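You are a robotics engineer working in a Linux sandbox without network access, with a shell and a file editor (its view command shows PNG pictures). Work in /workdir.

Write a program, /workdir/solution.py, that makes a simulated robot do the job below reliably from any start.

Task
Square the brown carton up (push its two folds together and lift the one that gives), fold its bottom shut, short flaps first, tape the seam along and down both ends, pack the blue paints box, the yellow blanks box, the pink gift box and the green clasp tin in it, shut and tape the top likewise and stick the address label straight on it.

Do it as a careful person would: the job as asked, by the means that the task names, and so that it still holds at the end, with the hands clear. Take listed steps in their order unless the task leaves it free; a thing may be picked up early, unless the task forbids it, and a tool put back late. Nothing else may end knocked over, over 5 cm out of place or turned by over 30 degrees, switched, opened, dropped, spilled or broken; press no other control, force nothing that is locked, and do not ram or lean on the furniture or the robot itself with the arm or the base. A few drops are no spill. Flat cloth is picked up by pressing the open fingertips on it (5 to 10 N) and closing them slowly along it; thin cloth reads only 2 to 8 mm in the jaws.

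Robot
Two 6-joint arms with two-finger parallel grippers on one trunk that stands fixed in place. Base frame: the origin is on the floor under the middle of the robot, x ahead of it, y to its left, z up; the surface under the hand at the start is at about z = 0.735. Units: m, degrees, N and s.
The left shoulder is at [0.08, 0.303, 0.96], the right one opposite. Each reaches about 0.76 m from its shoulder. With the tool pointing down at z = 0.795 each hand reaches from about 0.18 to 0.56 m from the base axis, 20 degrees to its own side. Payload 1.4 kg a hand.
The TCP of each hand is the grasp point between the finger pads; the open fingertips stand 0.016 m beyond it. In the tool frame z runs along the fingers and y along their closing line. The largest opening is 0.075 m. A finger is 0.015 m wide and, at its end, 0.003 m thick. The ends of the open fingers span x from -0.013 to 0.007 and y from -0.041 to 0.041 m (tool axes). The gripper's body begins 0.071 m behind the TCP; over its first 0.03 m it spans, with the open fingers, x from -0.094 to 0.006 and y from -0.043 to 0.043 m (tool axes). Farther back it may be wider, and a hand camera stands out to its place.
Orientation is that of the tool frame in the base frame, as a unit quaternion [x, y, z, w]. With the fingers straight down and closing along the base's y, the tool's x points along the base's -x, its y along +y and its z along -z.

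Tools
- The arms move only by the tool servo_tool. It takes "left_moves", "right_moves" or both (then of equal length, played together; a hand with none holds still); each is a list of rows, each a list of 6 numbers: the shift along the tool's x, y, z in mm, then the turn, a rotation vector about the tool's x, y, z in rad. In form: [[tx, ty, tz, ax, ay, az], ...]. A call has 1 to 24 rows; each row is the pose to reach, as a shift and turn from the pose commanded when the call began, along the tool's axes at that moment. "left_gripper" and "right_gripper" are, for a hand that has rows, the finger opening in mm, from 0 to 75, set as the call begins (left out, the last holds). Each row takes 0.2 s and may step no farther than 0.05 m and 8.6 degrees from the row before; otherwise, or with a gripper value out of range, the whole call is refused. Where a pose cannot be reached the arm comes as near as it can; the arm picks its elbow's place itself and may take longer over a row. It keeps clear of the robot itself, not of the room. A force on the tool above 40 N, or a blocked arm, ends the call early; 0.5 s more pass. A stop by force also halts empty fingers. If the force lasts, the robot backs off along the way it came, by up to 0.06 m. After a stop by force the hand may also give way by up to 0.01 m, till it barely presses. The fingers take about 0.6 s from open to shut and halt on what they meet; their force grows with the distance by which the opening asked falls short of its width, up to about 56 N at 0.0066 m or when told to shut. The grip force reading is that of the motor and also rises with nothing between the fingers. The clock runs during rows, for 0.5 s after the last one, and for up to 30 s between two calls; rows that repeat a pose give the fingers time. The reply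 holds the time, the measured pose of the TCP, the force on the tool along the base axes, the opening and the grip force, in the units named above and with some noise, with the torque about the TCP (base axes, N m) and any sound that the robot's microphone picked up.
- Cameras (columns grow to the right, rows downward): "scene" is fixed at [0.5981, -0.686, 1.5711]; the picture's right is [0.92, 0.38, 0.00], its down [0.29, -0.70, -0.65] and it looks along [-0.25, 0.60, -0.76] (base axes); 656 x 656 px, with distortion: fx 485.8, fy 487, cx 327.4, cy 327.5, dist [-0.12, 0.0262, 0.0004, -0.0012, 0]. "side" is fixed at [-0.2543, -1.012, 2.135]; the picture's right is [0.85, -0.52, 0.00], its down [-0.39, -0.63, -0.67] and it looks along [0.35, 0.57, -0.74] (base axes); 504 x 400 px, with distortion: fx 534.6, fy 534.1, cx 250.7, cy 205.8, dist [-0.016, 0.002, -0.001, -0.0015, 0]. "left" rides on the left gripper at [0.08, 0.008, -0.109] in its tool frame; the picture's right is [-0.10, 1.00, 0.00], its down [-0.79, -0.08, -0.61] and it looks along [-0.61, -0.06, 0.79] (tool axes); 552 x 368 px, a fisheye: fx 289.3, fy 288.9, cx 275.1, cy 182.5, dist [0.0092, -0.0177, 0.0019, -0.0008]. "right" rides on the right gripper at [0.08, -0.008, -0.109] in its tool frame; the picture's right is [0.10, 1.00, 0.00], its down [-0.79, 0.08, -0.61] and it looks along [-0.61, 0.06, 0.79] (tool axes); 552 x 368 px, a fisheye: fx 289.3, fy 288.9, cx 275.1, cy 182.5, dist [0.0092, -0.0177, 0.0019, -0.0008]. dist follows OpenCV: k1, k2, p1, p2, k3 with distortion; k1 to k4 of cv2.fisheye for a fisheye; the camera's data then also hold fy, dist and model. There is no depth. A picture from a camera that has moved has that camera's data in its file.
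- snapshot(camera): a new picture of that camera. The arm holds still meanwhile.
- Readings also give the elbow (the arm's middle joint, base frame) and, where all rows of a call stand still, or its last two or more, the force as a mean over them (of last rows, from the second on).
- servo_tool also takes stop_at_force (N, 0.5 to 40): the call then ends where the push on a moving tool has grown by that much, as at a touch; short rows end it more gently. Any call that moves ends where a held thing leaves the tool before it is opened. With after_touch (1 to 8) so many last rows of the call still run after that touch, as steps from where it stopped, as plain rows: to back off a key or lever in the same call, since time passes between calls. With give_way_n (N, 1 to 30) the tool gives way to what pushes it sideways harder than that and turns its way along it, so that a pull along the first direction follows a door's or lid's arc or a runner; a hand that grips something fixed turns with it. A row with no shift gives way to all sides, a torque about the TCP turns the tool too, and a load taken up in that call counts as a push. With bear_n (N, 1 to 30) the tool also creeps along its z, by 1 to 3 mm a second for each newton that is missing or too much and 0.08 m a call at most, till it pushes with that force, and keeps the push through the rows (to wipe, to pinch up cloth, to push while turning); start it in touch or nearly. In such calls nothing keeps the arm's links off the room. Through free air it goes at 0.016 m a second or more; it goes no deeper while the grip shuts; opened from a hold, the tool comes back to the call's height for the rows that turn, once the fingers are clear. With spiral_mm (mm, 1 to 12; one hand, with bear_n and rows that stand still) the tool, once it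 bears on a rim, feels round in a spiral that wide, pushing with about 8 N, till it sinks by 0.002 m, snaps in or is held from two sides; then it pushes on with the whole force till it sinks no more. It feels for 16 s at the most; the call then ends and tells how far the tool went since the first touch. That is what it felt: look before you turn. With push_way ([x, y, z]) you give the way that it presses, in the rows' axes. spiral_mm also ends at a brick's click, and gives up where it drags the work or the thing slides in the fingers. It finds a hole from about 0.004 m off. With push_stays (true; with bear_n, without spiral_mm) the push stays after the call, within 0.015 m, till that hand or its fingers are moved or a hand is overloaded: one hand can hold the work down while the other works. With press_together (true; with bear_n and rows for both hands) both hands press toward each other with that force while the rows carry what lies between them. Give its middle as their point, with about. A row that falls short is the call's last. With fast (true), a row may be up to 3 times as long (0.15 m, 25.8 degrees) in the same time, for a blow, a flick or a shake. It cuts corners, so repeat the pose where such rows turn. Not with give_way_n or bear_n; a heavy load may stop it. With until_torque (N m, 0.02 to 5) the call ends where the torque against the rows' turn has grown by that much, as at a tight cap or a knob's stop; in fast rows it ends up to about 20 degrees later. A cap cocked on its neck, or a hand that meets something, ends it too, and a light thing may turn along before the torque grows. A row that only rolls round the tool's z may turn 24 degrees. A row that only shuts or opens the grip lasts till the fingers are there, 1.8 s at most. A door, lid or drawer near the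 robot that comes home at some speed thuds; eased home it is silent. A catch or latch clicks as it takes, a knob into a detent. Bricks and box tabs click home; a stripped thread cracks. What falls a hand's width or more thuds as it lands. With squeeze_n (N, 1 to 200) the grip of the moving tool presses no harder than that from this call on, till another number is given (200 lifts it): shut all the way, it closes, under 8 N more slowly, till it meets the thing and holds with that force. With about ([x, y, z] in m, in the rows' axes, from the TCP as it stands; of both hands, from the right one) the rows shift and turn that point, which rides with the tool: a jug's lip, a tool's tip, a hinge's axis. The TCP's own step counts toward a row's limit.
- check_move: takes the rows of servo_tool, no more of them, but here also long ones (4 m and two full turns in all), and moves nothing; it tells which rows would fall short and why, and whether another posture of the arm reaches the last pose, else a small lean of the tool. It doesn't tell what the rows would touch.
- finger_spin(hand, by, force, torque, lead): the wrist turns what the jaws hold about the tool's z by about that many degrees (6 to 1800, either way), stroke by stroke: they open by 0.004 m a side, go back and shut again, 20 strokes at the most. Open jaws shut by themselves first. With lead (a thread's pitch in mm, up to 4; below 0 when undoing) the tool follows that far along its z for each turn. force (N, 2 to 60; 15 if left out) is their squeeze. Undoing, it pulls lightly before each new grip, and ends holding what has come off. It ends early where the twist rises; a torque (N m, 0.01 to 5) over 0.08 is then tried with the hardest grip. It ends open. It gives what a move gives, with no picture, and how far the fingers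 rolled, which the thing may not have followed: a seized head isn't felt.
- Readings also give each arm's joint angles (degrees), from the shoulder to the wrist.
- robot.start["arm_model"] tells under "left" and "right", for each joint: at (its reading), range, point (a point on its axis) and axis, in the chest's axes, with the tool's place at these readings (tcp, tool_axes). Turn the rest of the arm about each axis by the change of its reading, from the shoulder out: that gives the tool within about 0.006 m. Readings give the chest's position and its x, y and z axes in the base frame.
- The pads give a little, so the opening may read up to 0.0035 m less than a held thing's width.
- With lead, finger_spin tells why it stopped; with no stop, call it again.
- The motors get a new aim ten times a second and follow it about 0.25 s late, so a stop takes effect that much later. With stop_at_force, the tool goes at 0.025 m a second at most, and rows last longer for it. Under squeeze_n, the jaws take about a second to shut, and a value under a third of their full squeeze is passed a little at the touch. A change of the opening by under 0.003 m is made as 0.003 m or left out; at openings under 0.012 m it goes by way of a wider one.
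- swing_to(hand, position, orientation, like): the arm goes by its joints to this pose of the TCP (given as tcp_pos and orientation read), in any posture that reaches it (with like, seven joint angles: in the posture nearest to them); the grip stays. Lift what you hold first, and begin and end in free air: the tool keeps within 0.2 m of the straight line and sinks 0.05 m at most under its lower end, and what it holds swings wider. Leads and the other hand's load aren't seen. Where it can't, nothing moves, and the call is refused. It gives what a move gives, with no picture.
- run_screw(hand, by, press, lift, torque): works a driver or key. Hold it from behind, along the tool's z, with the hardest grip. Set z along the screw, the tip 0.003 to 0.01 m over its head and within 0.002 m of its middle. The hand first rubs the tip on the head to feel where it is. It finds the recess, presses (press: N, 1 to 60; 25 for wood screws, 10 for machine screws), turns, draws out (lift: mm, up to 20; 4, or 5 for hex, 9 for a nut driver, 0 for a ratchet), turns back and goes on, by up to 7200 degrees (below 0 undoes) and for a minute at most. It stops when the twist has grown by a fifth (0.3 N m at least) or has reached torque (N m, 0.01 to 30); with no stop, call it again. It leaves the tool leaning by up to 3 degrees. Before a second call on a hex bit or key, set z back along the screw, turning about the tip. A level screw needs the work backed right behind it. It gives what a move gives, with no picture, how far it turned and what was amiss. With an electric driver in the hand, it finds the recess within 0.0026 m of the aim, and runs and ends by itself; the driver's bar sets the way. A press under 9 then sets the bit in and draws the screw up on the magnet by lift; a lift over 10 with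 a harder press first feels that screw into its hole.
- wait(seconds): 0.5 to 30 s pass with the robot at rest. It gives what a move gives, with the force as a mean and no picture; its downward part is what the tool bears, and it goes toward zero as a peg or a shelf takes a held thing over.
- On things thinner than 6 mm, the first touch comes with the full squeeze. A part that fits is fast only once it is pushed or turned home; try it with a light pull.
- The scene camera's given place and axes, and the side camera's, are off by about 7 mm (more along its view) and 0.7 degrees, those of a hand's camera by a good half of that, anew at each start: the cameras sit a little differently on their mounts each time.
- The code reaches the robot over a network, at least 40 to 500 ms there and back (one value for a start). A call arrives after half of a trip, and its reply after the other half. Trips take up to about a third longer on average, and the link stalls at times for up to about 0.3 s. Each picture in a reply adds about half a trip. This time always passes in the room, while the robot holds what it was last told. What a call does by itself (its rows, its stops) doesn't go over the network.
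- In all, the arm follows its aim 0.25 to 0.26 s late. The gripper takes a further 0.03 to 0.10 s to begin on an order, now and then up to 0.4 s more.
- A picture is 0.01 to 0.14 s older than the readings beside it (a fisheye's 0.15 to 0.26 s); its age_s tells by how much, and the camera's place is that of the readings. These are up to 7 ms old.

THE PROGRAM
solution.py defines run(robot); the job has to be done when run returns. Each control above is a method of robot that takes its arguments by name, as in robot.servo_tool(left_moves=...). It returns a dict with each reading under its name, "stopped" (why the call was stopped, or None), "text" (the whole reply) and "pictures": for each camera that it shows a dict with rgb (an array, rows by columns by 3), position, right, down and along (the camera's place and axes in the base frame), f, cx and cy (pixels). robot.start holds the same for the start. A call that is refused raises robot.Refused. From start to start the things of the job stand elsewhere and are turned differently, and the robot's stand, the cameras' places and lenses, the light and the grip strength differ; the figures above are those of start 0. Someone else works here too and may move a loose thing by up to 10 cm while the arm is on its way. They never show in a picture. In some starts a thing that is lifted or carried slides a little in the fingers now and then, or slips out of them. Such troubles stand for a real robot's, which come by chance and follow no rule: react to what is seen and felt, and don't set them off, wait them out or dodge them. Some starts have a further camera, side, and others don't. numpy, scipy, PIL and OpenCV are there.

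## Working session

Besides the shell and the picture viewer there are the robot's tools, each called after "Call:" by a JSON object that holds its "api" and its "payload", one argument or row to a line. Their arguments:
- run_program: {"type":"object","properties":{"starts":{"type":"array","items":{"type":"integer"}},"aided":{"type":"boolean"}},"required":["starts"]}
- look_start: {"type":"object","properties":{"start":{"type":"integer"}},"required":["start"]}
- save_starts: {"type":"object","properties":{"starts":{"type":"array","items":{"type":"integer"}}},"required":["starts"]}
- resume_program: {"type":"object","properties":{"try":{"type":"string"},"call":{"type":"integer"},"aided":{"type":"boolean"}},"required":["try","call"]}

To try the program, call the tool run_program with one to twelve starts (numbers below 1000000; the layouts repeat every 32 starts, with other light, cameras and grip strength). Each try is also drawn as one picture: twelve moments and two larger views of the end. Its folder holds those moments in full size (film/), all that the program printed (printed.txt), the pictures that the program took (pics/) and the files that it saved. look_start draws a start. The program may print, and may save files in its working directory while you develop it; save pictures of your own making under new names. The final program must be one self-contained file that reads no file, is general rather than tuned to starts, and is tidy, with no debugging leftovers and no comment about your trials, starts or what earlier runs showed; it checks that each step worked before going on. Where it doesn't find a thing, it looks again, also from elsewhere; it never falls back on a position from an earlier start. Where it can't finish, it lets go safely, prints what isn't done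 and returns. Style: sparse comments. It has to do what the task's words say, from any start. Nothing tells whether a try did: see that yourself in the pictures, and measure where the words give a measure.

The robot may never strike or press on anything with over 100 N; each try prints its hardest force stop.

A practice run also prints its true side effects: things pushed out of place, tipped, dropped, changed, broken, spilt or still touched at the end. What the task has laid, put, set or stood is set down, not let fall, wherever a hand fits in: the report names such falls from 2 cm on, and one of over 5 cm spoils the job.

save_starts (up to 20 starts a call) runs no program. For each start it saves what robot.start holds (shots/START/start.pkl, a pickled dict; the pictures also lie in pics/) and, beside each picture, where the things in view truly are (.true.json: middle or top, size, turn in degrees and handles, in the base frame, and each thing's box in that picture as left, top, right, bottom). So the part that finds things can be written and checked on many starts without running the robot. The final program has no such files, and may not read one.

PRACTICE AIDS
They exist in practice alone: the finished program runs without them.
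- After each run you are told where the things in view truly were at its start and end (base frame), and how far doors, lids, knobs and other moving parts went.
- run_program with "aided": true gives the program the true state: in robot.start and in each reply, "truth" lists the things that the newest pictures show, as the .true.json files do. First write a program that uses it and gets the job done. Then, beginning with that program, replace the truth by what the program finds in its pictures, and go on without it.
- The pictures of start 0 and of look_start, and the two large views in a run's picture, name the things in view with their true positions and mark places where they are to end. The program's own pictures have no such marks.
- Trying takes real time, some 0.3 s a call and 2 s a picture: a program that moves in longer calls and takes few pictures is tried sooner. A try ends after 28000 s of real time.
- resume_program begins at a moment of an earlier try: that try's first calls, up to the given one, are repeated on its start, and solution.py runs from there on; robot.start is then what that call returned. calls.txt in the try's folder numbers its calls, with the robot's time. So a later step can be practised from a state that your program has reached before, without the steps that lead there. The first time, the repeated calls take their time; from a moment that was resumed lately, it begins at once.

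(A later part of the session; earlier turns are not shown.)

```bash
cd /workdir; cat dev/hands.py dev/setup.py
```

```text
from eyes import *

GRIP_WIDTH = {'gun': 0.022, **{tint: size[1] for tint, size in GOODS.items()}}
HEIGHT = {'gun': 0.043, **{tint: size[2] for tint, size in GOODS.items()}}
BY_HANDLE = [tip((-0.114, -0.0274, 0.007 + lean / 9000), down(0, lean)) for lean in (0, 15, 28)]
FOR_TAPING = frame((-0.089, -0.0274, 0.023), down(180))
ROLLER = vec(0.105, -0.0594, 0.029)
PACKING_LEANS, ANY_LEANS = {'blue': 30, 'yellow': 30, 'pink': 30, 'green': 10}, (10, 0, 20, 30, -12, 38, -25)


def holds(name, leans):
    """Tool poses in the frame of one of the goods."""
    turns = range(0, 360, 20 if name == 'green' else 180)
    return [tip((0, 0, 0.009 + abs(lean) / 7000), down(yaw, lean)) for lean in leans for yaw in turns]


class Hands(Eyes):
    """Picking things up and putting them down."""

    def attempt(self, step, *args, tries=3, arms=None):
        for left in reversed(range(tries)):
            try:
                return step(*args)
            except (Failure, ValueError, self.robot.Refused) as trouble:
                say('!!', step.__name__, args[:1], trouble); say(traceback.format_exc()[-500:])  #dbg
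                self.withdraw(arms or self.arms)
                if not left:
                    raise Failure(str(trouble))

    def withdraw(self, arms):
        """Stop pushing, let go of what is only pinched and draw the hands back a little."""
        for arm in arms:
            if arm.held and arm.width < GRIP_WIDTH[arm.held] - 0.012:
                self.unload(arm)
            arm.contact = arm.contact if arm.held else TIP
            try:
                self.move({arm: arm.goal}, push={arm: NONE}, rows=3, jaws=None if arm.held else {arm: max(arm.width + 0.012, 0.03)})
                if self.space.ruler()(arm.balls()) < 0.03:
                    self.move({arm: arm.within(up(arm.goal if arm.held else arm.goal @ frame((0, 0, -0.04)), 0.03))}, step=0.015)
            except (Failure, self.robot.Refused):
                pass

    def load(self, arm, name, hold):
        arm.held, arm.hold = name, hold
        arm.cargo = placed(inv(hold), filling([(frame(middle), half) for middle, half in BULK[name]]))
        arm.weight, heavy, contact = (4.6, (-0.017, -0.014, 0.029), ROLLER) if name == 'gun' else (0.8, (0, 0, 0.017), NONE)
        arm.heavy, arm.contact = at(inv(hold), heavy), at(inv(hold), contact)

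    def unload(self, arm):
        arm.held, arm.weight, arm.cargo, arm.contact = None, 0.0, Arm.cargo, TIP

    def graspable(self, arm, name):
        """A test of whether the hand can come down to a tool pose on this thing."""
        roomy = self.roomy(arm, GRIP_WIDTH[name] + 0.022, (name, 'flat'))
        return lambda T: roomy(T, 3, 0.004) and roomy(arm.within(up(T, 0.08)), 1, 0.015) and arm.room(up(T, 0.035)) > -1

    def find_again(self, name):
        """Look for a thing that has slipped from the fingers."""
        if name not in self.space and all(arm.held != name for arm in self.arms):
            self.stand_aside(vec(*self.seen[name][:2], TABLE)[None], [arm for arm in self.arms if not arm.held])
            self.search(name)

    def take(self, arm, name, hold):
        self.find_again(name)
        x, width = self.seen[name], GRIP_WIDTH[name]
        self.travel({arm: arm.within(up(planar(x) @ hold, 0.08))}, {arm: width + 0.024})
        self.settle(arm)
        found = self.note_down(name, self.refit(name, [self.look(arm.name)], x, 0.025), 0.5, 0.3)
        if not found:
            self.stand_aside(vec(*x[:2], TABLE)[None], [arm])
            self.search(name)
        T = planar(self.seen[name]) @ hold
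        if not found or not self.roomy(arm, width + 0.02, (name, 'flat'))(T, -1, -0.004):
            raise Failure(f'the {WORDS[name]} is not where it was')
        self.move({arm: arm.within(up(T, 0.052), 0)}, step=0.015)
        self.settle(arm)
        self.move({arm: arm.within(up(T, HEIGHT[name] - 0.022), -1)}, step=0.012)
        if arm.lag[2] > 0.009:
            raise Failure(f'a fingertip came down on the {WORDS[name]}')
        self.move({arm: T}, step=0.012)
        self.grip(arm, 0, 200 if name == 'gun' else 30, rows=4)
        say(self.robot.n, 'took', name, arm.width, arm.lag)  #dbg
        if not -0.009 < arm.width - width < 0.003:
            raise Failure(f'the {WORDS[name]} is not held well')
        self.load(arm, name, inv(planar(self.seen[name])) @ arm.pose)
        del self.space[name]
        self.move({arm: [up(T, 0.02), arm.within(up(T, 0.075))]}, step=0.02)

    def put(self, arm, x):
        name, T = arm.held, planar(x) @ arm.hold
        self.travel({arm: arm.within(up(T, 0.07))})
        self.move({arm: up(T, 0.02)}, step=0.02)
        self.settle(arm)
        for height in (0.008, 0.002, -0.004, -0.009, -0.014):
            self.move({arm: up(T, height)})
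            if arm.pose[2, 3] - arm.goal[2, 3] > 0.004:
                break
        self.unload(arm)
        self.move({arm: up(arm.goal, arm.pose[2, 3] - arm.goal[2, 3])})
        self.grip(arm, GRIP_WIDTH[name] + 0.024, rows=3)
        self.seen[name], self.space[name] = vec(*x), bulk_of(name, x)
        self.move({arm: [arm.within(up(T, 0.035), 0), arm.within(up(T, 0.08))]})
        self.note_down(name, self.refit(name, [self.look(arm.name)], x, 0.025), 0.5, 0.3)

    def on_table(self, name, x):
        """Whether all of a thing would be on the table there."""
        P = filling(bulk_of(name, x))
        return P[:, 0].min() > self.near + 0.03 and P[:, 1].min() > self.right + 0.03

    def packer(self, name):
        return self.R if name == 'green' else self.L

    def packing_hold(self, name, x, test=None):
        arm = self.packer(name)
        test = test or self.graspable(arm, name)
        for off in (0, -5, 5):
            usable = [hold for hold in holds(name, [PACKING_LEANS[name] + off]) if test(planar(x) @ hold)]
            if usable:
                return max(usable, key=lambda hold: arm.room(planar(x) @ hold))
        return None

    def staging(self, name, reserved):
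        """A hold and a place to which one of the goods can be moved so that it is out of the way and easy to pack."""
        arm, x, others = self.packer(name), self.seen[name], self.space.boxes((name,))
        test = self.graspable(arm, name)
        usable = [hold for hold in holds(name, ANY_LEANS) if test(planar(x) @ hold)]
        spots = []
        for p in grid(np.arange(self.near + 0.05, 0.66, 0.03), arm.side * np.arange(0.1, 0.66, 0.03)).reshape(-1, 3) if usable else ():
            facing = heading(p - (0.06, 0.3 * arm.side, 0))
            for yaw in x[2] + wrap(facing + vec(0, 30, -30, 60, -60) - x[2], 180) if name != 'green' else x[2:]:
                spot = vec(p[0], p[1], yaw)
                gap = min(clearance(others, filling(bulk_of(name, spot))), clearance(bulk_of(name, spot), reserved) + 0.015)
                if gap > 0.022 and self.on_table(name, spot):
                    spots.append((np.hypot(*(spot - x)[:2]) + abs(wrap(yaw - facing, 180)) / 600 - 4 * min(gap, 0.05), spot))
        best = None, None
        for _, spot in sorted(spots, key=lambda s: s[0])[:60]:
            hold = next((hold for hold in usable if test(planar(spot) @ hold)), None)
            if hold is not None and self.packing_hold(name, spot, test) is not None:
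                return hold, spot
            if hold is not None and best[0] is None:
                best = hold, spot
        return best

    def slide(self, name, reserved):
        """Slide one of the goods that cannot be grasped where it stands under a fingertip to where it can."""
        arm, x = self.packer(name), self.seen[name]
        roomy, test, others = self.roomy(arm, 0, (name,)), self.graspable(arm, name), self.space.boxes((name,))
        inward, options = unit(vec(0.06 - x[0], 0.3 * arm.side - x[1], 0)), []
        for aside, far in itertools.product((0, 25, -25, 55, -55, 90, -90), (0.05, 0.09)):
            shift = rz(aside) @ inward * far
            gap = min(clearance(others, filling(bulk_of(name, x + s * shift))) for s in (0.5, 1))
            gain = min(gap, 0.015) * 3000 + 30 * any(test(planar(x + shift) @ hold) for hold in holds(name, ANY_LEANS))
            for lean, roll, inset in itertools.product((20, 35, 50, 65, 75), (0, 90, -90), (0, 0.012)):
                T = tip(vec(x[0], x[1], TABLE + GOODS[name][2]) + inset * inward, down(heading(-inward), lean, roll))
                if self.on_table(name, x + shift) and all(roomy(shifted(T, d), 0, 0.004) for d in (NONE, shift)):
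                    options.append((gain + min(arm.room(T), 6) * 5 - lean / 4 + 100 * shift @ inward - 500 * inset, T, shift))
        if not options:
            raise Failure(f'the {WORDS[name]} is out of reach')
        _, T, shift = max(options, key=lambda option: option[0])
        say('slide', name, shift, arm.angles(T))  #dbg
        self.travel({arm: arm.within(shifted(T, 0.03 * inward + 0.05 * UP), 1)}, {arm: 0})
        self.move({arm: [arm.within(up(T, 0.02), -1), T]}, step=0.012)
        self.bear({arm: -3.5 * UP})
        self.move({arm: shifted(T, shift)}, step=0.012, push={arm: unit(shift) - 3.5 * UP})
        self.bear({arm: NONE})
        self.move({arm: arm.within(up(arm.goal, 0.05))})
        self.seen[name], self.space[name] = x + shift, bulk_of(name, x + shift)
        self.stand_aside(vec(*x[:2], TABLE)[None], [arm])
        self.search(name)

    def restage(self, name, reserved):
        arm = self.packer(name)
        self.find_again(name)
        hold, spot = (arm.hold, self.spot) if arm.held else self.staging(name, reserved)
        if hold is None:
            return False
        self.spot = spot
        if not arm.held:
            self.take(arm, name, hold)
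        self.put(arm, spot)
        return True
from hands import *

SEAM = 112
UPPER_TIP = vec(-0.003, 0.007, 0.016)


def at_fold(C, gap=0.0):
    """The left hand at the fold of the flat carton that stays."""
    return C @ tip((0, 0.185 + gap, 0.004), rx(-38) @ down(), (-0.003, -0.003, 0.016))


def fold_point(angle):
    return vec(0, -0.035, CARD) + rx(-angle) @ vec(0, -2 * HALF_SHORT, 0)


def under_fold(C, angle, gap=0.0):
    """The right hand at the fold that gives, when that has been raised by an angle."""
    R = rx(np.interp(angle, (60, 140), (38, 15))) @ down(0, np.interp(angle, (20, 90), (0, 15)))
    return C @ tip(fold_point(angle) - (0, gap, 0), R, UPPER_TIP)


def pinch(pitch, aside=15):
    return ry(pitch) @ rz(aside) @ down(0, 90, -90)


def on_top_flap(x):
    """The poses from before to round the uppermost bottom flap of the lying carton."""
    middle = tube(x) @ vec(0, 0, 0, 1) * 2 - planar(x) @ vec(0, HALF_SHORT, CARD / 2, 1)
    top = frame(middle[:3], rz(x[2]))
    return [top @ frame((-0.142, 0, 0.022), pinch(42)), top @ frame((-0.095, 0, 0.002), pinch(25))]


class Setup(Hands):
    """Making room, and raising the flat carton to an open one that stands bottom up."""

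    shear, gun_home = 8, None

    def squaring_room(self, x):
        """The spheres that carton and hands take while it is dragged to x and squared there."""
        C, flat = planar(x), self.seen['flat']
        sweep = [box for s in (0.25, 0.5, 0.75, 1) for box in bulk_of('flat', flat + s * np.r_[x[:2] - flat[:2], wrap(x[2] - flat[2])])]
        lean = [(C @ frame((0, 0.195, 0), rx(-45)) @ frame((0, 0, 0.075)), (0.13, 0.02, 0.075))]
        hands = [self.L.balls(at_fold(C, 0.015), 0), self.R.balls(under_fold(C, 2, 0.015), 0.008)]
        return np.vstack([filling(sweep + lean), *hands])

    def parking(self, reserved):
        """A place where the tape gun can be changed from the hold by which it is fetched to that for taping, with the former."""
        R, boxes, options = self.R, self.space.boxes(('flat', 'gun', *GOODS)), []
        goods, test = [self.space[name] for name in GOODS if name in self.space], self.graspable(R, 'gun')
        hold = next((hold for hold in BY_HANDLE if test(planar(self.seen['gun']) @ hold)), BY_HANDLE[-1])
        for x in itertools.product(np.arange(0.28, 0.66, 0.03), np.arange(-0.62, -0.2, 0.03), (-110, -95, -80, -65, 65, 80, 95, 110)):
            room = min(R.room(up(planar(x) @ T, high)) for T in (hold, FOR_TAPING) for high in (0, 0.05))
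            if room > 3 and x[0] > self.near + 0.06 and x[1] > self.right + 0.07:
                gun = filling(bulk_of('gun', x))
                hand = np.vstack([R.balls(planar(x) @ T, 0.045) for T in (hold, FOR_TAPING)])
                gap = min(clearance(bulk_of('gun', x), reserved), clearance(boxes, np.vstack([gun, hand])) - 0.01)
                crowd = sum(clearance(thing, np.vstack([gun, hand])) < 0.015 for thing in goods)
                options.append((min(gap, 0.03) * 600 + min(room, 12) - 6 * crowd + 20 * min(x[1] - self.right, 0.14), gap, vec(*x)))
        return max(options, key=lambda option: option[0], default=(0, -1, None))[1:] + (hold,)

    def plan_table(self):
        """Choose where the carton is squared and worked on, and where the tape gun waits."""
        self.bench = frame((max(0.43, self.near + 0.09), 0, TABLE), rz(SEAM))
        boxes, spots, least = self.space.boxes(('flat', 'gun', *GOODS)), [], max(0.39, self.near + 0.06)
        self.turning = np.array([(*at(self.bench, p), 0.05) for p in grid(*[np.linspace(-0.12, 0.12, 7)] * 2, 0.03).reshape(-1, 3)
                                 if np.hypot(*p[:2]) < 0.13])
        for x in itertools.product(least + vec(0, 0.025, 0.05), np.arange(-0.14, 0.1, 0.03), (-10, 0, 10, 20, 30)):
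            x = vec(*x)
            poses = on_top_flap(np.r_[x, 0]) + [under_fold(planar(x), a) for a in (2, 90, 140)]
            if min(self.L.room(at_fold(planar(x))), *map(self.R.room, poses)) > 3:
                gap = min(clearance(boxes, self.squaring_room(x)), *(clearance(boxes, self.R.balls(T)) + 0.02 for T in poses[:2]))
                spots.append((np.abs((x - (0.42, -0.02, 3)) / (0.05, 0.06, 20)).sum() - 300 * min(gap, 0.025), x))
        plans = []
        for cost, x in sorted(spots, key=lambda spot: spot[0])[:8]:
            room = np.vstack([self.squaring_room(x), self.turning])
            gap, park, hold = self.parking(room)
            plans.append((cost - 200 * min(gap, 0.02), x, park, hold, room))
            if gap > 0.02:
                break
        _, self.squaring, self.park, self.by_handle, room = min(plans, key=lambda plan: plan[0])
        hands = [self.R.balls(planar(self.park) @ T, 0.045) for T in (self.by_handle, FOR_TAPING)]
        self.reserved = np.vstack([room, filling(bulk_of('gun', self.park)), *hands])

    def relay_gun(self, x, hold):
        if not self.R.held:
            self.take(self.R, 'gun', hold)
        self.put(self.R, x)

    def clear_table(self):
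        """Move the goods out of the way of the work, and the tape gun to where it waits."""
        for name in GOODS:
            self.check_on(name)
        self.plan_table()
        say('plan', self.squaring, self.park)  #dbg
        for turn_no in range(4):
            in_the_way = [name for name in GOODS if clearance(self.space[name], self.reserved) < 0.01]
            moved = [self.attempt(self.restage, name, self.reserved) for name in in_the_way]
            if in_the_way and not any(moved):
                self.attempt(self.slide, in_the_way[turn_no % len(in_the_way)], self.reserved)
        self.attempt(self.take, self.R, 'gun', self.by_handle)
        self.gun_home = self.seen['gun']
        self.attempt(self.relay_gun, self.park, self.by_handle)

    def check_on(self, name):
        """Look for a thing anew if the scene camera shows that it is no longer where it was."""
        pic = self.look('scene')
        fit = self.refit(name, [pic], self.seen[name], 0.015)
        if fit.shown > 0.6 and fit.support < 0.45:
            self.search(name, pic)

    def see_flat(self):
        self.stand_aside(filling(self.space['flat'])[:, :3], self.arms)
        pic = self.look('scene')
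        if not self.note_down('flat', self.refit('flat', [pic], self.seen['flat'], 0.04), 0.7):
            self.search('flat', pic)
        return self.seen['flat']

    def drag_flat(self):
        """Slide the flat carton under two fingertips to where it is squared."""
        for _ in range(5):
            x = self.see_flat()
            by = np.r_[self.squaring[:2] - x[:2], wrap(self.squaring[2] - x[2])]
            if np.abs(by / (0.012, 0.018, 6)).max() < 1:
                return
            by /= np.ceil(abs(by[2]) / 50 + 1e-6)
            line = rz(-x[2] - by[2] / 2)[:, 1]
            line *= min(0.13, 0.095 / (abs(line[0]) + 1e-6))

            def tips(s, high=0.0):
                return {arm: arm.within(tip(at(planar(x + s * by), arm.side * line + (0.011 + high) * UP),
                                            rx(-15 * arm.side) @ down(0, 10))) for arm in self.arms}

            self.travel(tips(0, 0.05), {self.L: 0, self.R: 0})
            self.move(tips(0), step=0.015)
            self.bear({arm: -4 * UP for arm in self.arms})
            way = [tips(s) for s in np.linspace(0.2, 1, 5)]
            pull = {arm: 1.5 * units((way[-1][arm] - way[-2][arm])[:3, 3]) - 4 * UP for arm in self.arms}
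            self.move({arm: [poses[arm] for poses in way] for arm in self.arms}, step=0.015, push=pull)
            self.bear({arm: NONE for arm in self.arms})
            self.move(tips(1, 0.04), step=0.02)
            self.seen['flat'], self.space['flat'] = x + by, bulk_of('flat', x + by)
        raise Failure('the carton does not slide')

    def push_folds(self, C):
        """Push the two folds of the flat carton together until the one that gives rises."""
        L, R = self.arms
        Y = C[:3, 1]
        self.bear({L: -2 * UP, R: -2 * UP})
        self.move({L: at_fold(C), R: under_fold(C, 2)}, rows=10, push={L: -5 * Y - 2 * UP, R: 5 * Y - 2 * UP})
        start = {arm: arm.touch for arm in self.arms}
        self.tell('touch', L, R)  #dbg
        for force, lift in ((14, 0), (18, 0.012), (22, 0.02), (26, 0.026), (28, 0.035)):
            self.move({L: at_fold(C), R: up(under_fold(C, 2), lift)}, rows=3, push={L: -force * Y - 2 * UP, R: force * Y + 0.5 * UP})
            closed, risen = (R.touch - start[R] - L.touch + start[L]) @ Y, (R.touch - start[R])[2]
            self.tell((force, round(closed, 3), round(risen, 3)), L, R)  #dbg
            if closed > 0.035:
                raise Failure('a fingertip slipped over the fold')
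            if risen > 0.022:
                return
        raise Failure('the fold does not rise')

    def raise_fold(self, start):
        """Carry the fold that gives up and over, so far beyond square that it springs back to square."""
        L, R = self.arms
        C = planar(self.seen['flat'])
        Y = C[:3, 1]
        L.contact, R.contact = vec(-0.003, -0.003, 0.016), UPPER_TIP
        self.travel({L: up(at_fold(C, 0.015), 0.035), R: up(under_fold(C, start, 0.015), 0.035)}, {L: 0, R: 0.008})
        self.move({L: at_fold(C, 0.015), R: under_fold(C, start, 0.015)}, step=0.01)
        if start < 10:
            self.push_folds(C)
        else:
            self.move({L: at_fold(C), R: under_fold(C, start)}, rows=6, push={L: -2 * Y - 2 * UP, R: Y})
        for angle, aim, share in ((25, 0.185, 1), (45, 0.185, 1), (65, 0.185, 1), (85, 0.185, 1), (100, 0.185, 1), (110, 0.12, 1),
                                  (112, 0.09, 1), (125, 0.11, 1), (136, 0.11, 1), (120, 0.1, 0.4), (95, 0.03, 0)):
            if angle < start:
                continue
            bracing = L.push.any() and angle < 112
            way, arc = unit(vec(0, aim, 0) - fold_point(angle)), rx(-angle)[:, 2]
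            force = C[:3, :3] @ way * min(14, share * min(0.1 + 0.016 * angle, 0.9) / 0.15 / max(way @ arc, 0.05))
            self.move({L: at_fold(C) if bracing else L.within(shifted(at_fold(C), 0.1 * Y + 0.13 * UP)), R: under_fold(C, angle)},
                      step=0.015, push={R: force, L: bracing * (-(force @ Y) * Y - 2 * UP)})
            if angle > 130:
                self.call('wait', seconds=4)
            self.tell(angle, L, R)  #dbg
        self.move({R: shifted(R.goal, 0.03 * UP - 0.04 * Y)})
        L.contact = R.contact = TIP

    def watch(self, shape, x, spread, shift=0.03, turns=(-10, -5, 0, 5, 10), least=0.6):
        """The carton's shape as the scene camera sees it, if need be with the free hands drawn aside."""
        for again in (False, True):
            if again:
                self.stand_aside(shape.corners(x).reshape(-1, 3), [arm for arm in self.arms if not arm.push.any() and not arm.held])
            pic = self.look('scene')
            fit = Fit([pic], shape, seek([pic], shape, x, shift, turns), spread, (9, 6, 4, 3, 2.5))
            self.robot.judge_carton(pic, shape, fit)  #dbg
            if fit.support > least and fit.shown > (0.3 if again else 0.55):
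                return fit.x
        raise Failure('the carton is not as it should be')

    def see_tube(self):
        """Where the lying carton is and how far it has been raised."""
        self.space['flat'] = [(planar(self.seen['flat']) @ frame((0, 0.07, 0.077)), (0.13, 0.17, 0.08))]
        self.stand_aside(filling(self.space['flat'])[:, :3], self.arms)
        pic, shape = self.look('scene'), carton_shape(tube, OPEN)
        starts = [seek([pic], shape, np.r_[self.seen['flat'], shear, OPEN], 0.05, (-10, 0, 10)) for shear in (10, -5, -20, -40, -60, -85)]
        fit = max((Fit([pic], shape, x, (0.03, 0.03, 10, 10, 0, 0, 0, 0), (9, 6, 4, 3, 2.5)) for x in starts), key=lambda f: f.count * f.support)
        self.robot.judge_carton(pic, shape, fit)  #dbg
        if fit.support < 0.6:
            raise Failure('the carton is not as it should be')
        self.seen['flat'], self.space['flat'] = fit.x[:3], carton_bulk(tube(fit.x), OPEN, OPEN)
        return fit.x

    def stand_up(self, x):
        """Pinch the lying carton by a bottom flap and stand it bottom up at the bench."""
        R, (before, around) = self.R, on_top_flap(x)
        self.travel({R: up(before, 0.06)}, {R: 0.065})
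        self.move({R: before}, step=0.015)
        self.move({R: around}, step=0.015)
        self.move({R: up(around, 0.02)}, rows=5, jaws={R: 0}, squeeze_n=200)
        self.tell('pinch', R)  #dbg
        if not 0.0012 < R.width < 0.006:
            self.move({R: [around, before, up(before, 0.06)]}, step=0.015, jaws={R: 0.065})
            raise Failure('the flap is not pinched')
        C, D = frame(around[:3, 3], rz(x[2])), self.bench @ frame((0, HALF_SHORT, 0), rz(90))
        way = [C @ frame((0.01, 0, 0.115), pinch(35)), frame((D[0, 3], -0.02, 1.03), rz(-25) @ pinch(65)),
               frame((D[0, 3], -0.07, 1.02), rz(-80) @ pinch(90)), D @ frame((0, 0, 0.26), pinch(100))]
        self.move({R: way}, step=0.025)
        self.move({R: D @ frame((0, 0, 0.222), pinch(95))}, step=0.01)
        self.grip(R, 0.04, rows=3)
        del self.space['flat']
        self.place_carton(up(self.bench, 0.127), OPEN, OPEN)
        self.move({R: R.within(D @ frame((0.003, 0, 0.28), pinch(105)), 0)})

    def square_up(self):
        """Raise the carton from wherever it has got to, until it stays square, and stand it up."""
        for _ in range(4):
            if 'flat' not in self.space:
                return
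            x = self.see_tube()
            if x[3] > -7:
                return self.stand_up(x)
            if x[3] < -80:
                self.drag_flat()
            self.raise_fold(2 if x[3] < -80 else 90 + x[3])
        raise Failure('the carton does not stay square')

    def place_carton(self, B, upper, lower):
        self.box, self.upper, self.lower = B, upper, lower
        self.space['carton'] = carton_bulk(B, upper, lower)

    def see_carton(self, upper=None, loose=0, **options):
        """The frame of the standing carton, given roughly how its upper flaps stand."""
        high, upper = self.box[2, 3], self.upper if upper is None else upper
        x = np.r_[self.box[:2, 3], heading(self.box[:3, 0]), self.shear, upper]
        x = self.watch(carton_shape(lambda x: planar(x, high), self.lower), x,
                       (0.03, 0.03, 10, 1.5 + abs(self.shear) / 2, *[loose] * 4), **options)
        self.shear = x[3]
        self.place_carton(planar(x, high), x[4:], self.lower)
        return self.box

    def checkpoint(self, tag):  #dbg
        type(self.robot).__name__ == 'Dry' or keep(self, tag)  #dbg

    def tell(self, what, *arms):  #dbg
        say(self.robot.n, what, *['%s lag %s P %s' % (a.name[0], (a.lag * 1000).round(0), a.pressing.round(0)) for a in arms], self.robot.peek())  #dbg
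```

```bash
cd /workdir; cat dev/seal.py
```

```text
from setup import *

TOP, ROLLER_RADIUS, SEAM_SPAN, NEAR_RADIUS = 0.053, 0.012, 0.042, 0.056
END = HALF_LONG + CARD / 2


def hinge(B, wall):
    """The frame of an upper flap's crease, x outward and z up, by the heading of its wall in the carton's frame."""
    return B @ frame(R=rz(wall)) @ frame((HALF_SHORT, 0, 0.051) if wall % 180 else (HALF_LONG, 0, 0.047))


def on_flap(H, angle, radius, along, gap):
    return at(H, ry(-angle) @ vec(gap, along, radius))


def inward(H, angle):
    return -H[:3, :3] @ ry(-angle)[:, 0]


def on_short(B, arm, angle, gap=0.003, radius=None):
    H = hinge(B, 90 - 90 * arm.side)
    R = ry(np.interp(angle, (130, 150, 172), (25, 8, -10))) @ down(-90 * arm.side, 5 * (arm.side < 0))
    radius = radius or np.interp(angle, (45, 120, 150), (0.06, 0.05, 0.058))
    return arm.within(tip(on_flap(H, angle, radius, 0.025 * arm.side, gap), H[:3, :3] @ R), 1)


def on_near(B, angle, gap=0.002):
    H = hinge(B, 90)
    return tip(on_flap(H, angle, NEAR_RADIUS, 0.012, gap), H[:3, :3] @ down(180, np.interp(angle, (0, 90), (70, 45))))


def round_far(B, angle, ahead=0):
    return tip(on_flap(hinge(B, -90), angle, 0.05, 0.068, 0), B[:3, :3] @ rx(-angle - ahead) @ down(180, 55))


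def on_far(B, angle, radius=0.06):
    return tip(on_flap(hinge(B, -90), angle, radius, 0.068, 0.002), B[:3, :3] @ down(180, 55), TIP + (0, 0.025, 0))


def on_seam(B, lean=30):
    return B @ tip((0.07, 0, TOP), down(180, lean))


def gun_at(B, x, z, tilt):
    """The tape gun with its roller at x along the seam and z over it, and its handle tilted up from the way ahead."""
    return B @ frame((x, 0, TOP + z), ry(180 - tilt) @ rx(-90)) @ frame(-ROLLER)


def on_wall(middle, outward, arm, reach):
    """The shut fingertips against the wall that faces the heading outward."""
    n = rz(outward)[:, 0]
    return arm.within(tip(middle + n * reach, turn(np.cross(UP, n), 18) @ down(outward - 90 * arm.side + 15 * (arm.side < 0), 35)))


class Sealing(Setup):
    """Shutting and taping the flaps that are uppermost."""

    def turn_carton(self, yaw):
        """Clasp the standing carton by two fingertips, turn it towards a heading as far as the hands go and centre it on the bench."""
        B = self.box
        now = heading(B[:3, 0])
        axis = wrap(now - 95, 90) + 95
        half = (HALF_SHORT if round((now - axis) / 90) % 2 else HALF_LONG) + 0.005
        by = np.clip(wrap(yaw - now + 120) - 120, 42 - axis, 140 - axis)
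        to = frame((*self.bench[:2, 3], B[2, 3]), rz(now + by))

        def clasp(s, gap=0.0, high=0.0):
            middle = up(blend(B, to, s), 0.03 + high)[:3, 3]
            return {arm: on_wall(middle, axis + s * by + 90 - 90 * arm.side, arm, half + gap) for arm in self.arms}

        def squeeze(s, force):
            return {arm: -arm.side * force * rz(axis + s * by)[:, 0] for arm in self.arms}

        self.travel(clasp(0, 0.03, 0.06), {arm: 0 for arm in self.arms})
        self.move(clasp(0, 0.02))
        self.move(clasp(0), step=0.006, push=squeeze(0, 1))
        self.bear(squeeze(0, 5))
        self.tell('clasp', *self.arms)  #dbg
        n = 1 + int(abs(by) / 31)
        for k in range(n):
            way = [clasp(s) for s in (k + np.arange(1, 5) / 4) / n]
            self.move({arm: [poses[arm] for poses in way] for arm in self.arms}, step=0.015, swing=9, push=squeeze((k + 1) / n, 5))
            self.place_carton(blend(B, to, (k + 1) / n), self.upper, self.lower)
        self.tell('turned', *self.arms)  #dbg
        self.bear(squeeze(1, 0))
        self.move(clasp(1, 0.02))
        self.move(clasp(1, 0.03, 0.06))

    def set_straight(self, yaw, slack=1.0):
        """Bring the standing carton to the bench with this heading."""
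        for _ in range(7):
            B = self.see_carton()
            if abs(wrap(heading(B[:3, 0]) - yaw)) < 7 * slack and apart(up(self.bench, B[2, 3] - TABLE), B)[0] < 0.02 * slack:
                return B
            self.turn_carton(yaw)
        raise Failure('the carton does not turn')

    def shut_short(self, limit):
        """Fold both short flaps in beyond level, so that they stay; limit is how far the goods let the right one go."""
        B, arms = self.see_carton(loose=6), self.arms
        first = {arm: min(angle, 75) for arm, angle in zip(arms, self.upper)}
        self.travel({arm: arm.within(up(on_short(B, arm, first[arm], 0.025), 0.03)) for arm in arms}, {arm: 0 for arm in arms})
        self.move({arm: on_short(B, arm, first[arm], 0.025) for arm in arms})
        self.settle(*arms)
        for angles, force in (((0, 15, 30, 45), 2), ((60, 75, 90), 2.5), ((105, 120, 135), 3), ((150,), 4.5), ((172,), 4.5)):
            ways = {arm: np.clip(angles, first[arm], most) for arm, most in zip(arms, (172, limit))}
            self.move({arm: [on_short(B, arm, a) for a in way] for arm, way in ways.items()}, step=0.01,
                      push={arm: force * inward(hinge(B, 90 - 90 * arm.side), way[-1]) for arm, way in ways.items()})
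            self.tell(angles[-1], *arms)  #dbg
            if max(np.linalg.norm(arm.lag) for arm in arms) > 0.03:
                raise Failure('a short flap does not go down')
        self.move({arm: on_short(B, arm, 110, radius=0.05) for arm in arms}, step=0.015, push={arm: NONE for arm in arms})
        self.move({arm: on_short(B, arm, 80, 0.085, 0.03) for arm in arms})
        self.shear = np.clip(self.shear, -2, 2)
        self.see_carton((94, np.interp(limit, (112, 172), (62, 94)), *self.upper[2:]), 6)

    def twist_far(self, B, start, push):
        """Break the crease of the pinched far flap by turning the hand, and hold it half folded."""
        self.move({self.L: [round_far(B, a, 3) for a in np.linspace(min(start + 10, 55), 55, 5)] + [round_far(B, 38)]},
                  step=0.008, swing=5, push={self.L: push})
        self.tell('twist', self.L)  #dbg

    def fold_near(self, B, angle):
        """Push the near flap over, square to its face and as hard as it takes, against the left hand's pinch; then hold it down."""
        L, R = self.arms
        H, Y, force, radius = hinge(B, 90), B[:3, 1], 4 if angle < 20 else 2, NEAR_RADIUS
        self.move({R: on_near(B, angle)}, step=0.008)
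        for _ in range(14):
            aim, way = min(angle + 18, 90), inward(H, angle + np.interp(angle, (15, 50), (-5, 9)))
            ahead = at(on_near(B, angle), TIP) + way * np.radians(aim - angle) * NEAR_RADIUS
            push = force * way + np.clip(np.interp(angle, (30, 60), (70, 300)) * (NEAR_RADIUS - radius), -3, 3) * inward(H, angle - 90)
            self.move({R: tip(ahead, on_near(B, aim)[:3, :3]), L: L.goal}, step=0.008, rows=2, push={R: push, L: -(push @ Y) * Y - 1.5 * UP})
            x, _, z = at(inv(H), R.touch - L.lag * (1, 1, 0))
            angle, radius = np.degrees(np.arctan2(-x, z)), np.hypot(x, z)
            self.tell((round(force, 1), round(angle), round(radius * 1000)), L, R)  #dbg
            force = np.clip(force + np.clip((aim - angle - 5) / 6, -2, 2), 2, 11)
            if radius < 0.025 or angle > 76 and radius < 0.064:
                break
        if radius > 0.025 and angle > 76:
            self.move({R: shifted(on_near(B, 90), (R.touch - at(on_near(B, 90), TIP)) * (1, 1, 0)), L: L.goal}, rows=2, push={R: -12 * UP, L: NONE})
        if R.push[2] > -12 or abs(at(inv(B), R.touch)[2] - TOP) > 0.016:
            raise Failure('the near flap does not go down')

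    def press_far(self, B, angle):
        """Press the half folded far flap down with one finger, while the right hand keeps the carton from sliding."""
        L, R = self.arms
        L.contact = TIP + (0, 0.025, 0)
        self.move({L: on_far(B, 30, 0.057), R: R.goal}, swing=5, push={L: NONE, R: -12 * UP}, jaws={L: 0.05})
        B = self.see_carton((90, 90, 90, max(28, angle - 5)), 4, shift=0.025, least=0.45)
        for angle, force in ((42, 3), (57, 4.5), (73, 6.5), (90, 8)):
            force *= inward(hinge(B, -90), min(angle + 12, 90))
            self.move({L: on_far(B, angle), R: R.goal}, step=0.006, push={L: force, R: force * (-1, -1, 0) - 12 * UP})
            self.tell(angle, L, R)  #dbg
        if L.lag[2] > 0.007:
            # The flap's edge may be resting on the right hand's fingertips.
            self.move({L: L.goal, R: shifted(R.goal, 0.012 * B[:3, 1])}, rows=4, push={L: -10 * UP - B[:3, 1], R: 3.5 * B[:3, 1] - 11 * UP})
            self.move({L: L.goal, R: shifted(R.goal, R.lag * (1, 1, 0))}, rows=2, push={L: -10 * UP, R: -13 * UP})
            self.tell('room', L, R)  #dbg
        if L.lag[2] > 0.017:
            raise Failure('the far flap does not go down')
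        L.contact = TIP
        return B

    def shut_long(self, packed):
        """Fold the long flaps down, the near one against the pinched far one, and leave the left hand holding the seam."""
        L, R = self.arms
        B = self.see_carton(loose=6)
        near, far = np.clip(self.upper[2:], -15, 52)
        pinning = R.within(B @ tip((-0.065, 0.02, 0.042), down(0, 45)))
        self.travel({L: L.within(round_far(B, far) @ frame((0, 0, -0.065))), R: R.within(up(pinning, 0.075)) if packed else on_near(B, near, 0.025)},
                    {L: 0.05 if far < 25 else 0.03, R: 0 if packed else 0.07})
        self.settle(L, R)
        self.move({L: round_far(B, far), R: pinning if packed else R.goal}, step=0.012, push={R: -3 * UP * packed})
        self.grip(L, 0, rows=3)
        self.tell('pinch', L, R)  #dbg
        if not 0.0012 < L.width < 0.006:
            raise Failure('the far flap is not pinched')
        if packed:
            self.twist_far(B, far, -3 * UP)
            self.move({R: R.within(up(pinning, 0.033) @ frame((0, 0, -0.07)))}, push={R: NONE})
            self.place_carton(B, (90, 90, near, 38), self.lower)
            self.travel({R: on_near(B, near, 0.025)}, {R: 0.07})
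        self.fold_near(B, near)
        if not packed:
            self.twist_far(B, far, -UP)
        B = self.press_far(B, far)
        self.move({L: on_seam(B, 55)}, rows=3, push={L: -10 * UP}, jaws={L: SEAM_SPAN})
        self.move({L: L.goal, R: R.goal}, rows=3, push={L: -13 * UP, R: NONE})
        self.move({R: shifted(R.goal, (-0.02, -0.1, 0.06))})

    def hold_seam(self):
        """Press the long flaps down, one under each finger of the left hand, once their creases are broken."""
        L, T = self.L, on_seam(self.box)
        self.travel({L: up(T, 0.06)}, {L: 0.066})
        self.move({L: up(T, 0.018)}, step=0.008, push={L: -2 * UP})
        self.move({L: T}, rows=5, jaws={L: SEAM_SPAN}, push={L: -9 * UP})

    def lay_strip(self, stop):
        """Roll tape up the right end and along the seam to x = stop, and cut it; the left hand holds the carton until the roller nears it."""
        (L, R), B = self.arms, self.box
        X, wall, held = B[:3, 0], -END - ROLLER_RADIUS, L.goal

        def roll(x, z, tilt=112, along=0.0, lift=0.0, **options):
            goals, push = {R: gun_at(B, x, z, tilt) @ R.hold}, {R: along * X + lift * UP}
            if L.push.any():
                goals[L], push[L] = held, -along * X - 16 * UP
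            self.heard = ''
            self.move(goals, push=push, **options)
            self.tell_gun(B, (x, z, tilt, along, lift))  #dbg
            return at(inv(B), R.touch) - TOP * UP

        self.travel({R: gun_at(B, wall - 0.04, 0.02, 115) @ R.hold})
        roll(wall - 0.03, -0.045)
        for depth in (0, 0.008, 0.016, 0.024, 0.032):
            off = roll(wall + depth, -0.045, along=1, step=0.008, rows=2)[0] - wall
            if R.pressing @ X > 1.3:
                break
        else:
            raise Failure('the roller does not meet the carton')
        lever = np.cross(R.pose[:3, 2], R.touch - R.pose[:3, 3]) @ X
        self.load(R, 'gun', R.hold @ frame(R=rz(np.degrees(off / lever))))
        roll(wall - 0.006, -0.056, rows=2)
        roll(wall, -0.052, along=2, rows=2)
        roll(wall, -0.046, along=5.5, lift=0.5, rows=3)
        roll(wall, -0.012, along=5.5, lift=0.5, step=0.007)
        if 'rip' not in self.heard:
            roll(wall - 0.03, -0.012)
            raise Failure('the tape does not take hold')
        for z in (0.002, 0.008, 0.015, 0.023, 0.032):
            if roll(wall + 0.002, z, along=3.5, lift=0.5, step=0.005)[0] > wall + 0.011:
                break
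        else:
            raise Failure('the roller does not get over the edge')
        x = max(at(inv(B), R.touch)[0], -0.1)
        roll(x, ROLLER_RADIUS, along=0.5, lift=-2, step=0.008)
        roll(x + 0.005, ROLLER_RADIUS, along=0.5, lift=-5.5, rows=2)
        roll(-0.02, ROLLER_RADIUS, 100, 0.5, -5.5, step=0.009)
        laid = 'rip' in self.heard
        if stop > -0.02:
            self.bear({L: NONE}, rows=3)
            self.move({L: L.within(shifted(L.goal, 0.09 * X + 0.04 * UP))})
            self.stand_aside(at(B, TOP * UP)[None], [L])
            roll(stop, ROLLER_RADIUS, 90, 0.5, -5.5, step=0.009)
        roll(stop + 0.003, ROLLER_RADIUS, 115, lift=-3)
        roll(stop + 0.003, ROLLER_RADIUS, 126, lift=-3)
        roll(stop - 0.02, 0.09, 110)
        if not laid:
            raise Failure('the tape does not run')

    def tell_gun(self, B, what):  #dbg
        say(self.robot.n, 'roll', vec(*what) * (1000, 1000, 1, 1, 1), 'at', ((at(inv(B), self.R.touch) - TOP * UP) * 1000).round(0), 'P', (self.R.pressing @ B[:3, :3]).round(1), self.heard, self.robot.gun(self.R, B))  #dbg

    def park_gun(self):
        if self.R.held:
            self.attempt(self.relay_gun, self.park, FOR_TAPING, arms=[self.R])

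    def tape_end(self, stop, packed=False):
        """Lay one strip from the right end, after shutting the long flaps if they stand open."""
        self.park_gun()
        self.see_flaps()
        self.set_straight(SEAM, 1.6)
        if min(self.upper[2:]) < 38:
            self.shut_long(packed)
        else:
            self.hold_seam()
        self.move({self.L: on_seam(self.box)}, rows=3, push={self.L: -16 * UP})
        self.tell('hold', self.L)  #dbg
        if abs(self.L.lag[2]) > 0.012:
            raise Failure('the long flaps are not shut')
        self.place_carton(self.box, SHUT, self.lower)
        self.see_carton(shift=0.02, least=0.45)
        self.take(self.R, 'gun', FOR_TAPING)
        self.checkpoint('gun')  #dbg
        self.lay_strip(stop)
        self.park_gun()
        if self.L.push.any():
            self.bear({self.L: NONE})
            self.move({self.L: up(self.L.goal, 0.04)})
        self.see_flaps()
        if min(self.upper[2:]) < 80:
            raise Failure('the tape does not hold the flaps')
        if not self.taped(stop):
            raise Failure('the tape does not cover the seam')
        self.rub_down([self.box @ frame((x, 0, TOP)) for x in (-0.082, -0.092, -0.102)], 0.026)

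    def taped(self, stop):
        """Whether the scene camera shows tape over the seam as far as x = stop, and down the right end if that faces it."""
        pic, across = self.look('scene'), (-0.058, 0.058, -0.006, 0.006)
        faces = [grid(np.linspace(-0.098, stop, 12), across, TOP)]
        if at(inv(self.box), pic.T[:3, 3])[0] < -0.3:
            faces.append(grid(TOP - vec(0.015, 0.022, 0.029), across, -END)[..., ::-1])
        for face, least in zip(faces, (0.05, 0.015)):
            P = at(self.box, face)
            shown = pic.shows(P.reshape(-1, 3)).reshape(-1, 4).all(1)
            depth = np.linalg.norm(sample(pic.chroma, pic.pixel(P)), axis=2)[shown]
            gain = depth[:, 2:].min(1) - depth[:, :2].min(1)
            say('  tape', (gain * 100).round())  #dbg
            if len(gain) > 2 and np.mean(gain > least) < 0.6:
                return False
        return True

    def rub_down(self, spots, width):
        """Press the right hand's fingertips on these spots, one after another."""
        R = self.R
        poses = [R.within(spot @ tip(NONE, down(0, 35))) for spot in spots]
        if apart(R.goal, poses[0])[0] > 0.1:
            self.travel({R: R.within(up(poses[0], 0.04))}, {R: width})
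        for T in poses:
            self.move({R: [up(T, 0.012), T]}, step=0.012, jaws={R: width})
            self.bear({R: -6 * UP})
            self.move({R: up(T, 0.012)}, rows=2, push={R: NONE})
        self.move({R: R.within(up(R.goal, 0.03))})

    def see_flaps(self):
        """Find the standing carton and how far its long flaps have sprung back."""
        self.stand_aside(filling(self.space['carton'])[:, :3], self.arms)
        pic, high, fits = self.look('scene'), self.box[2, 3], []
        shape = carton_shape(lambda x: planar(x, high), self.lower)
        for near, far in itertools.product(*[(45, 90) if angle > 80 else (0, 45) for angle in self.upper[2:]]):
            x = np.r_[self.box[:2, 3], heading(self.box[:3, 0]), self.shear, self.upper[:2], near, far]
            x = seek([pic], shape, x, 0.06, range(-18, 19, 6))
            for k in (6, 7):
                angles = (90,) if x[k] == 90 else x[k] + np.arange(-20, 21, 8)
                x = max((np.r_[x[:k], angle, x[k + 1:]] for angle in angles), key=lambda x: likeness(pic, shape, x))
            fits.append(Fit([pic], shape, x, (0.03, 0.03, 10, 2, 5, 5, 5, 5), (9, 6, 4, 3, 2.5)))
        x = max(fits, key=lambda fit: fit.support + (fit.count - np.abs(fit.x[4:] - self.upper).sum()) / 2000).x
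        say('  flaps', *['%d,%d:%.2f/%d' % (*f.x[6:], f.support, f.count) for f in fits])  #dbg
        self.place_carton(planar(x, high), x[4:], self.lower)
        return self.see_carton(loose=5)

    def seal(self, packed):
        """Shut the flaps that are uppermost and tape them with two strips that overlap, one from each end."""
        self.attempt(self.set_straight, SEAM)
        self.attempt(self.shut_short, 112 if packed else 172)
        self.checkpoint('short')  #dbg
        self.attempt(self.tape_end, 0.055, packed, tries=4)
        self.checkpoint('strip')  #dbg
        self.attempt(self.set_straight, SEAM - 180)
        self.place_carton(self.box @ frame(R=rz(180)), SHUT, self.lower)
        self.checkpoint('round')  #dbg
        self.attempt(self.tape_end, -0.02, tries=4)
```

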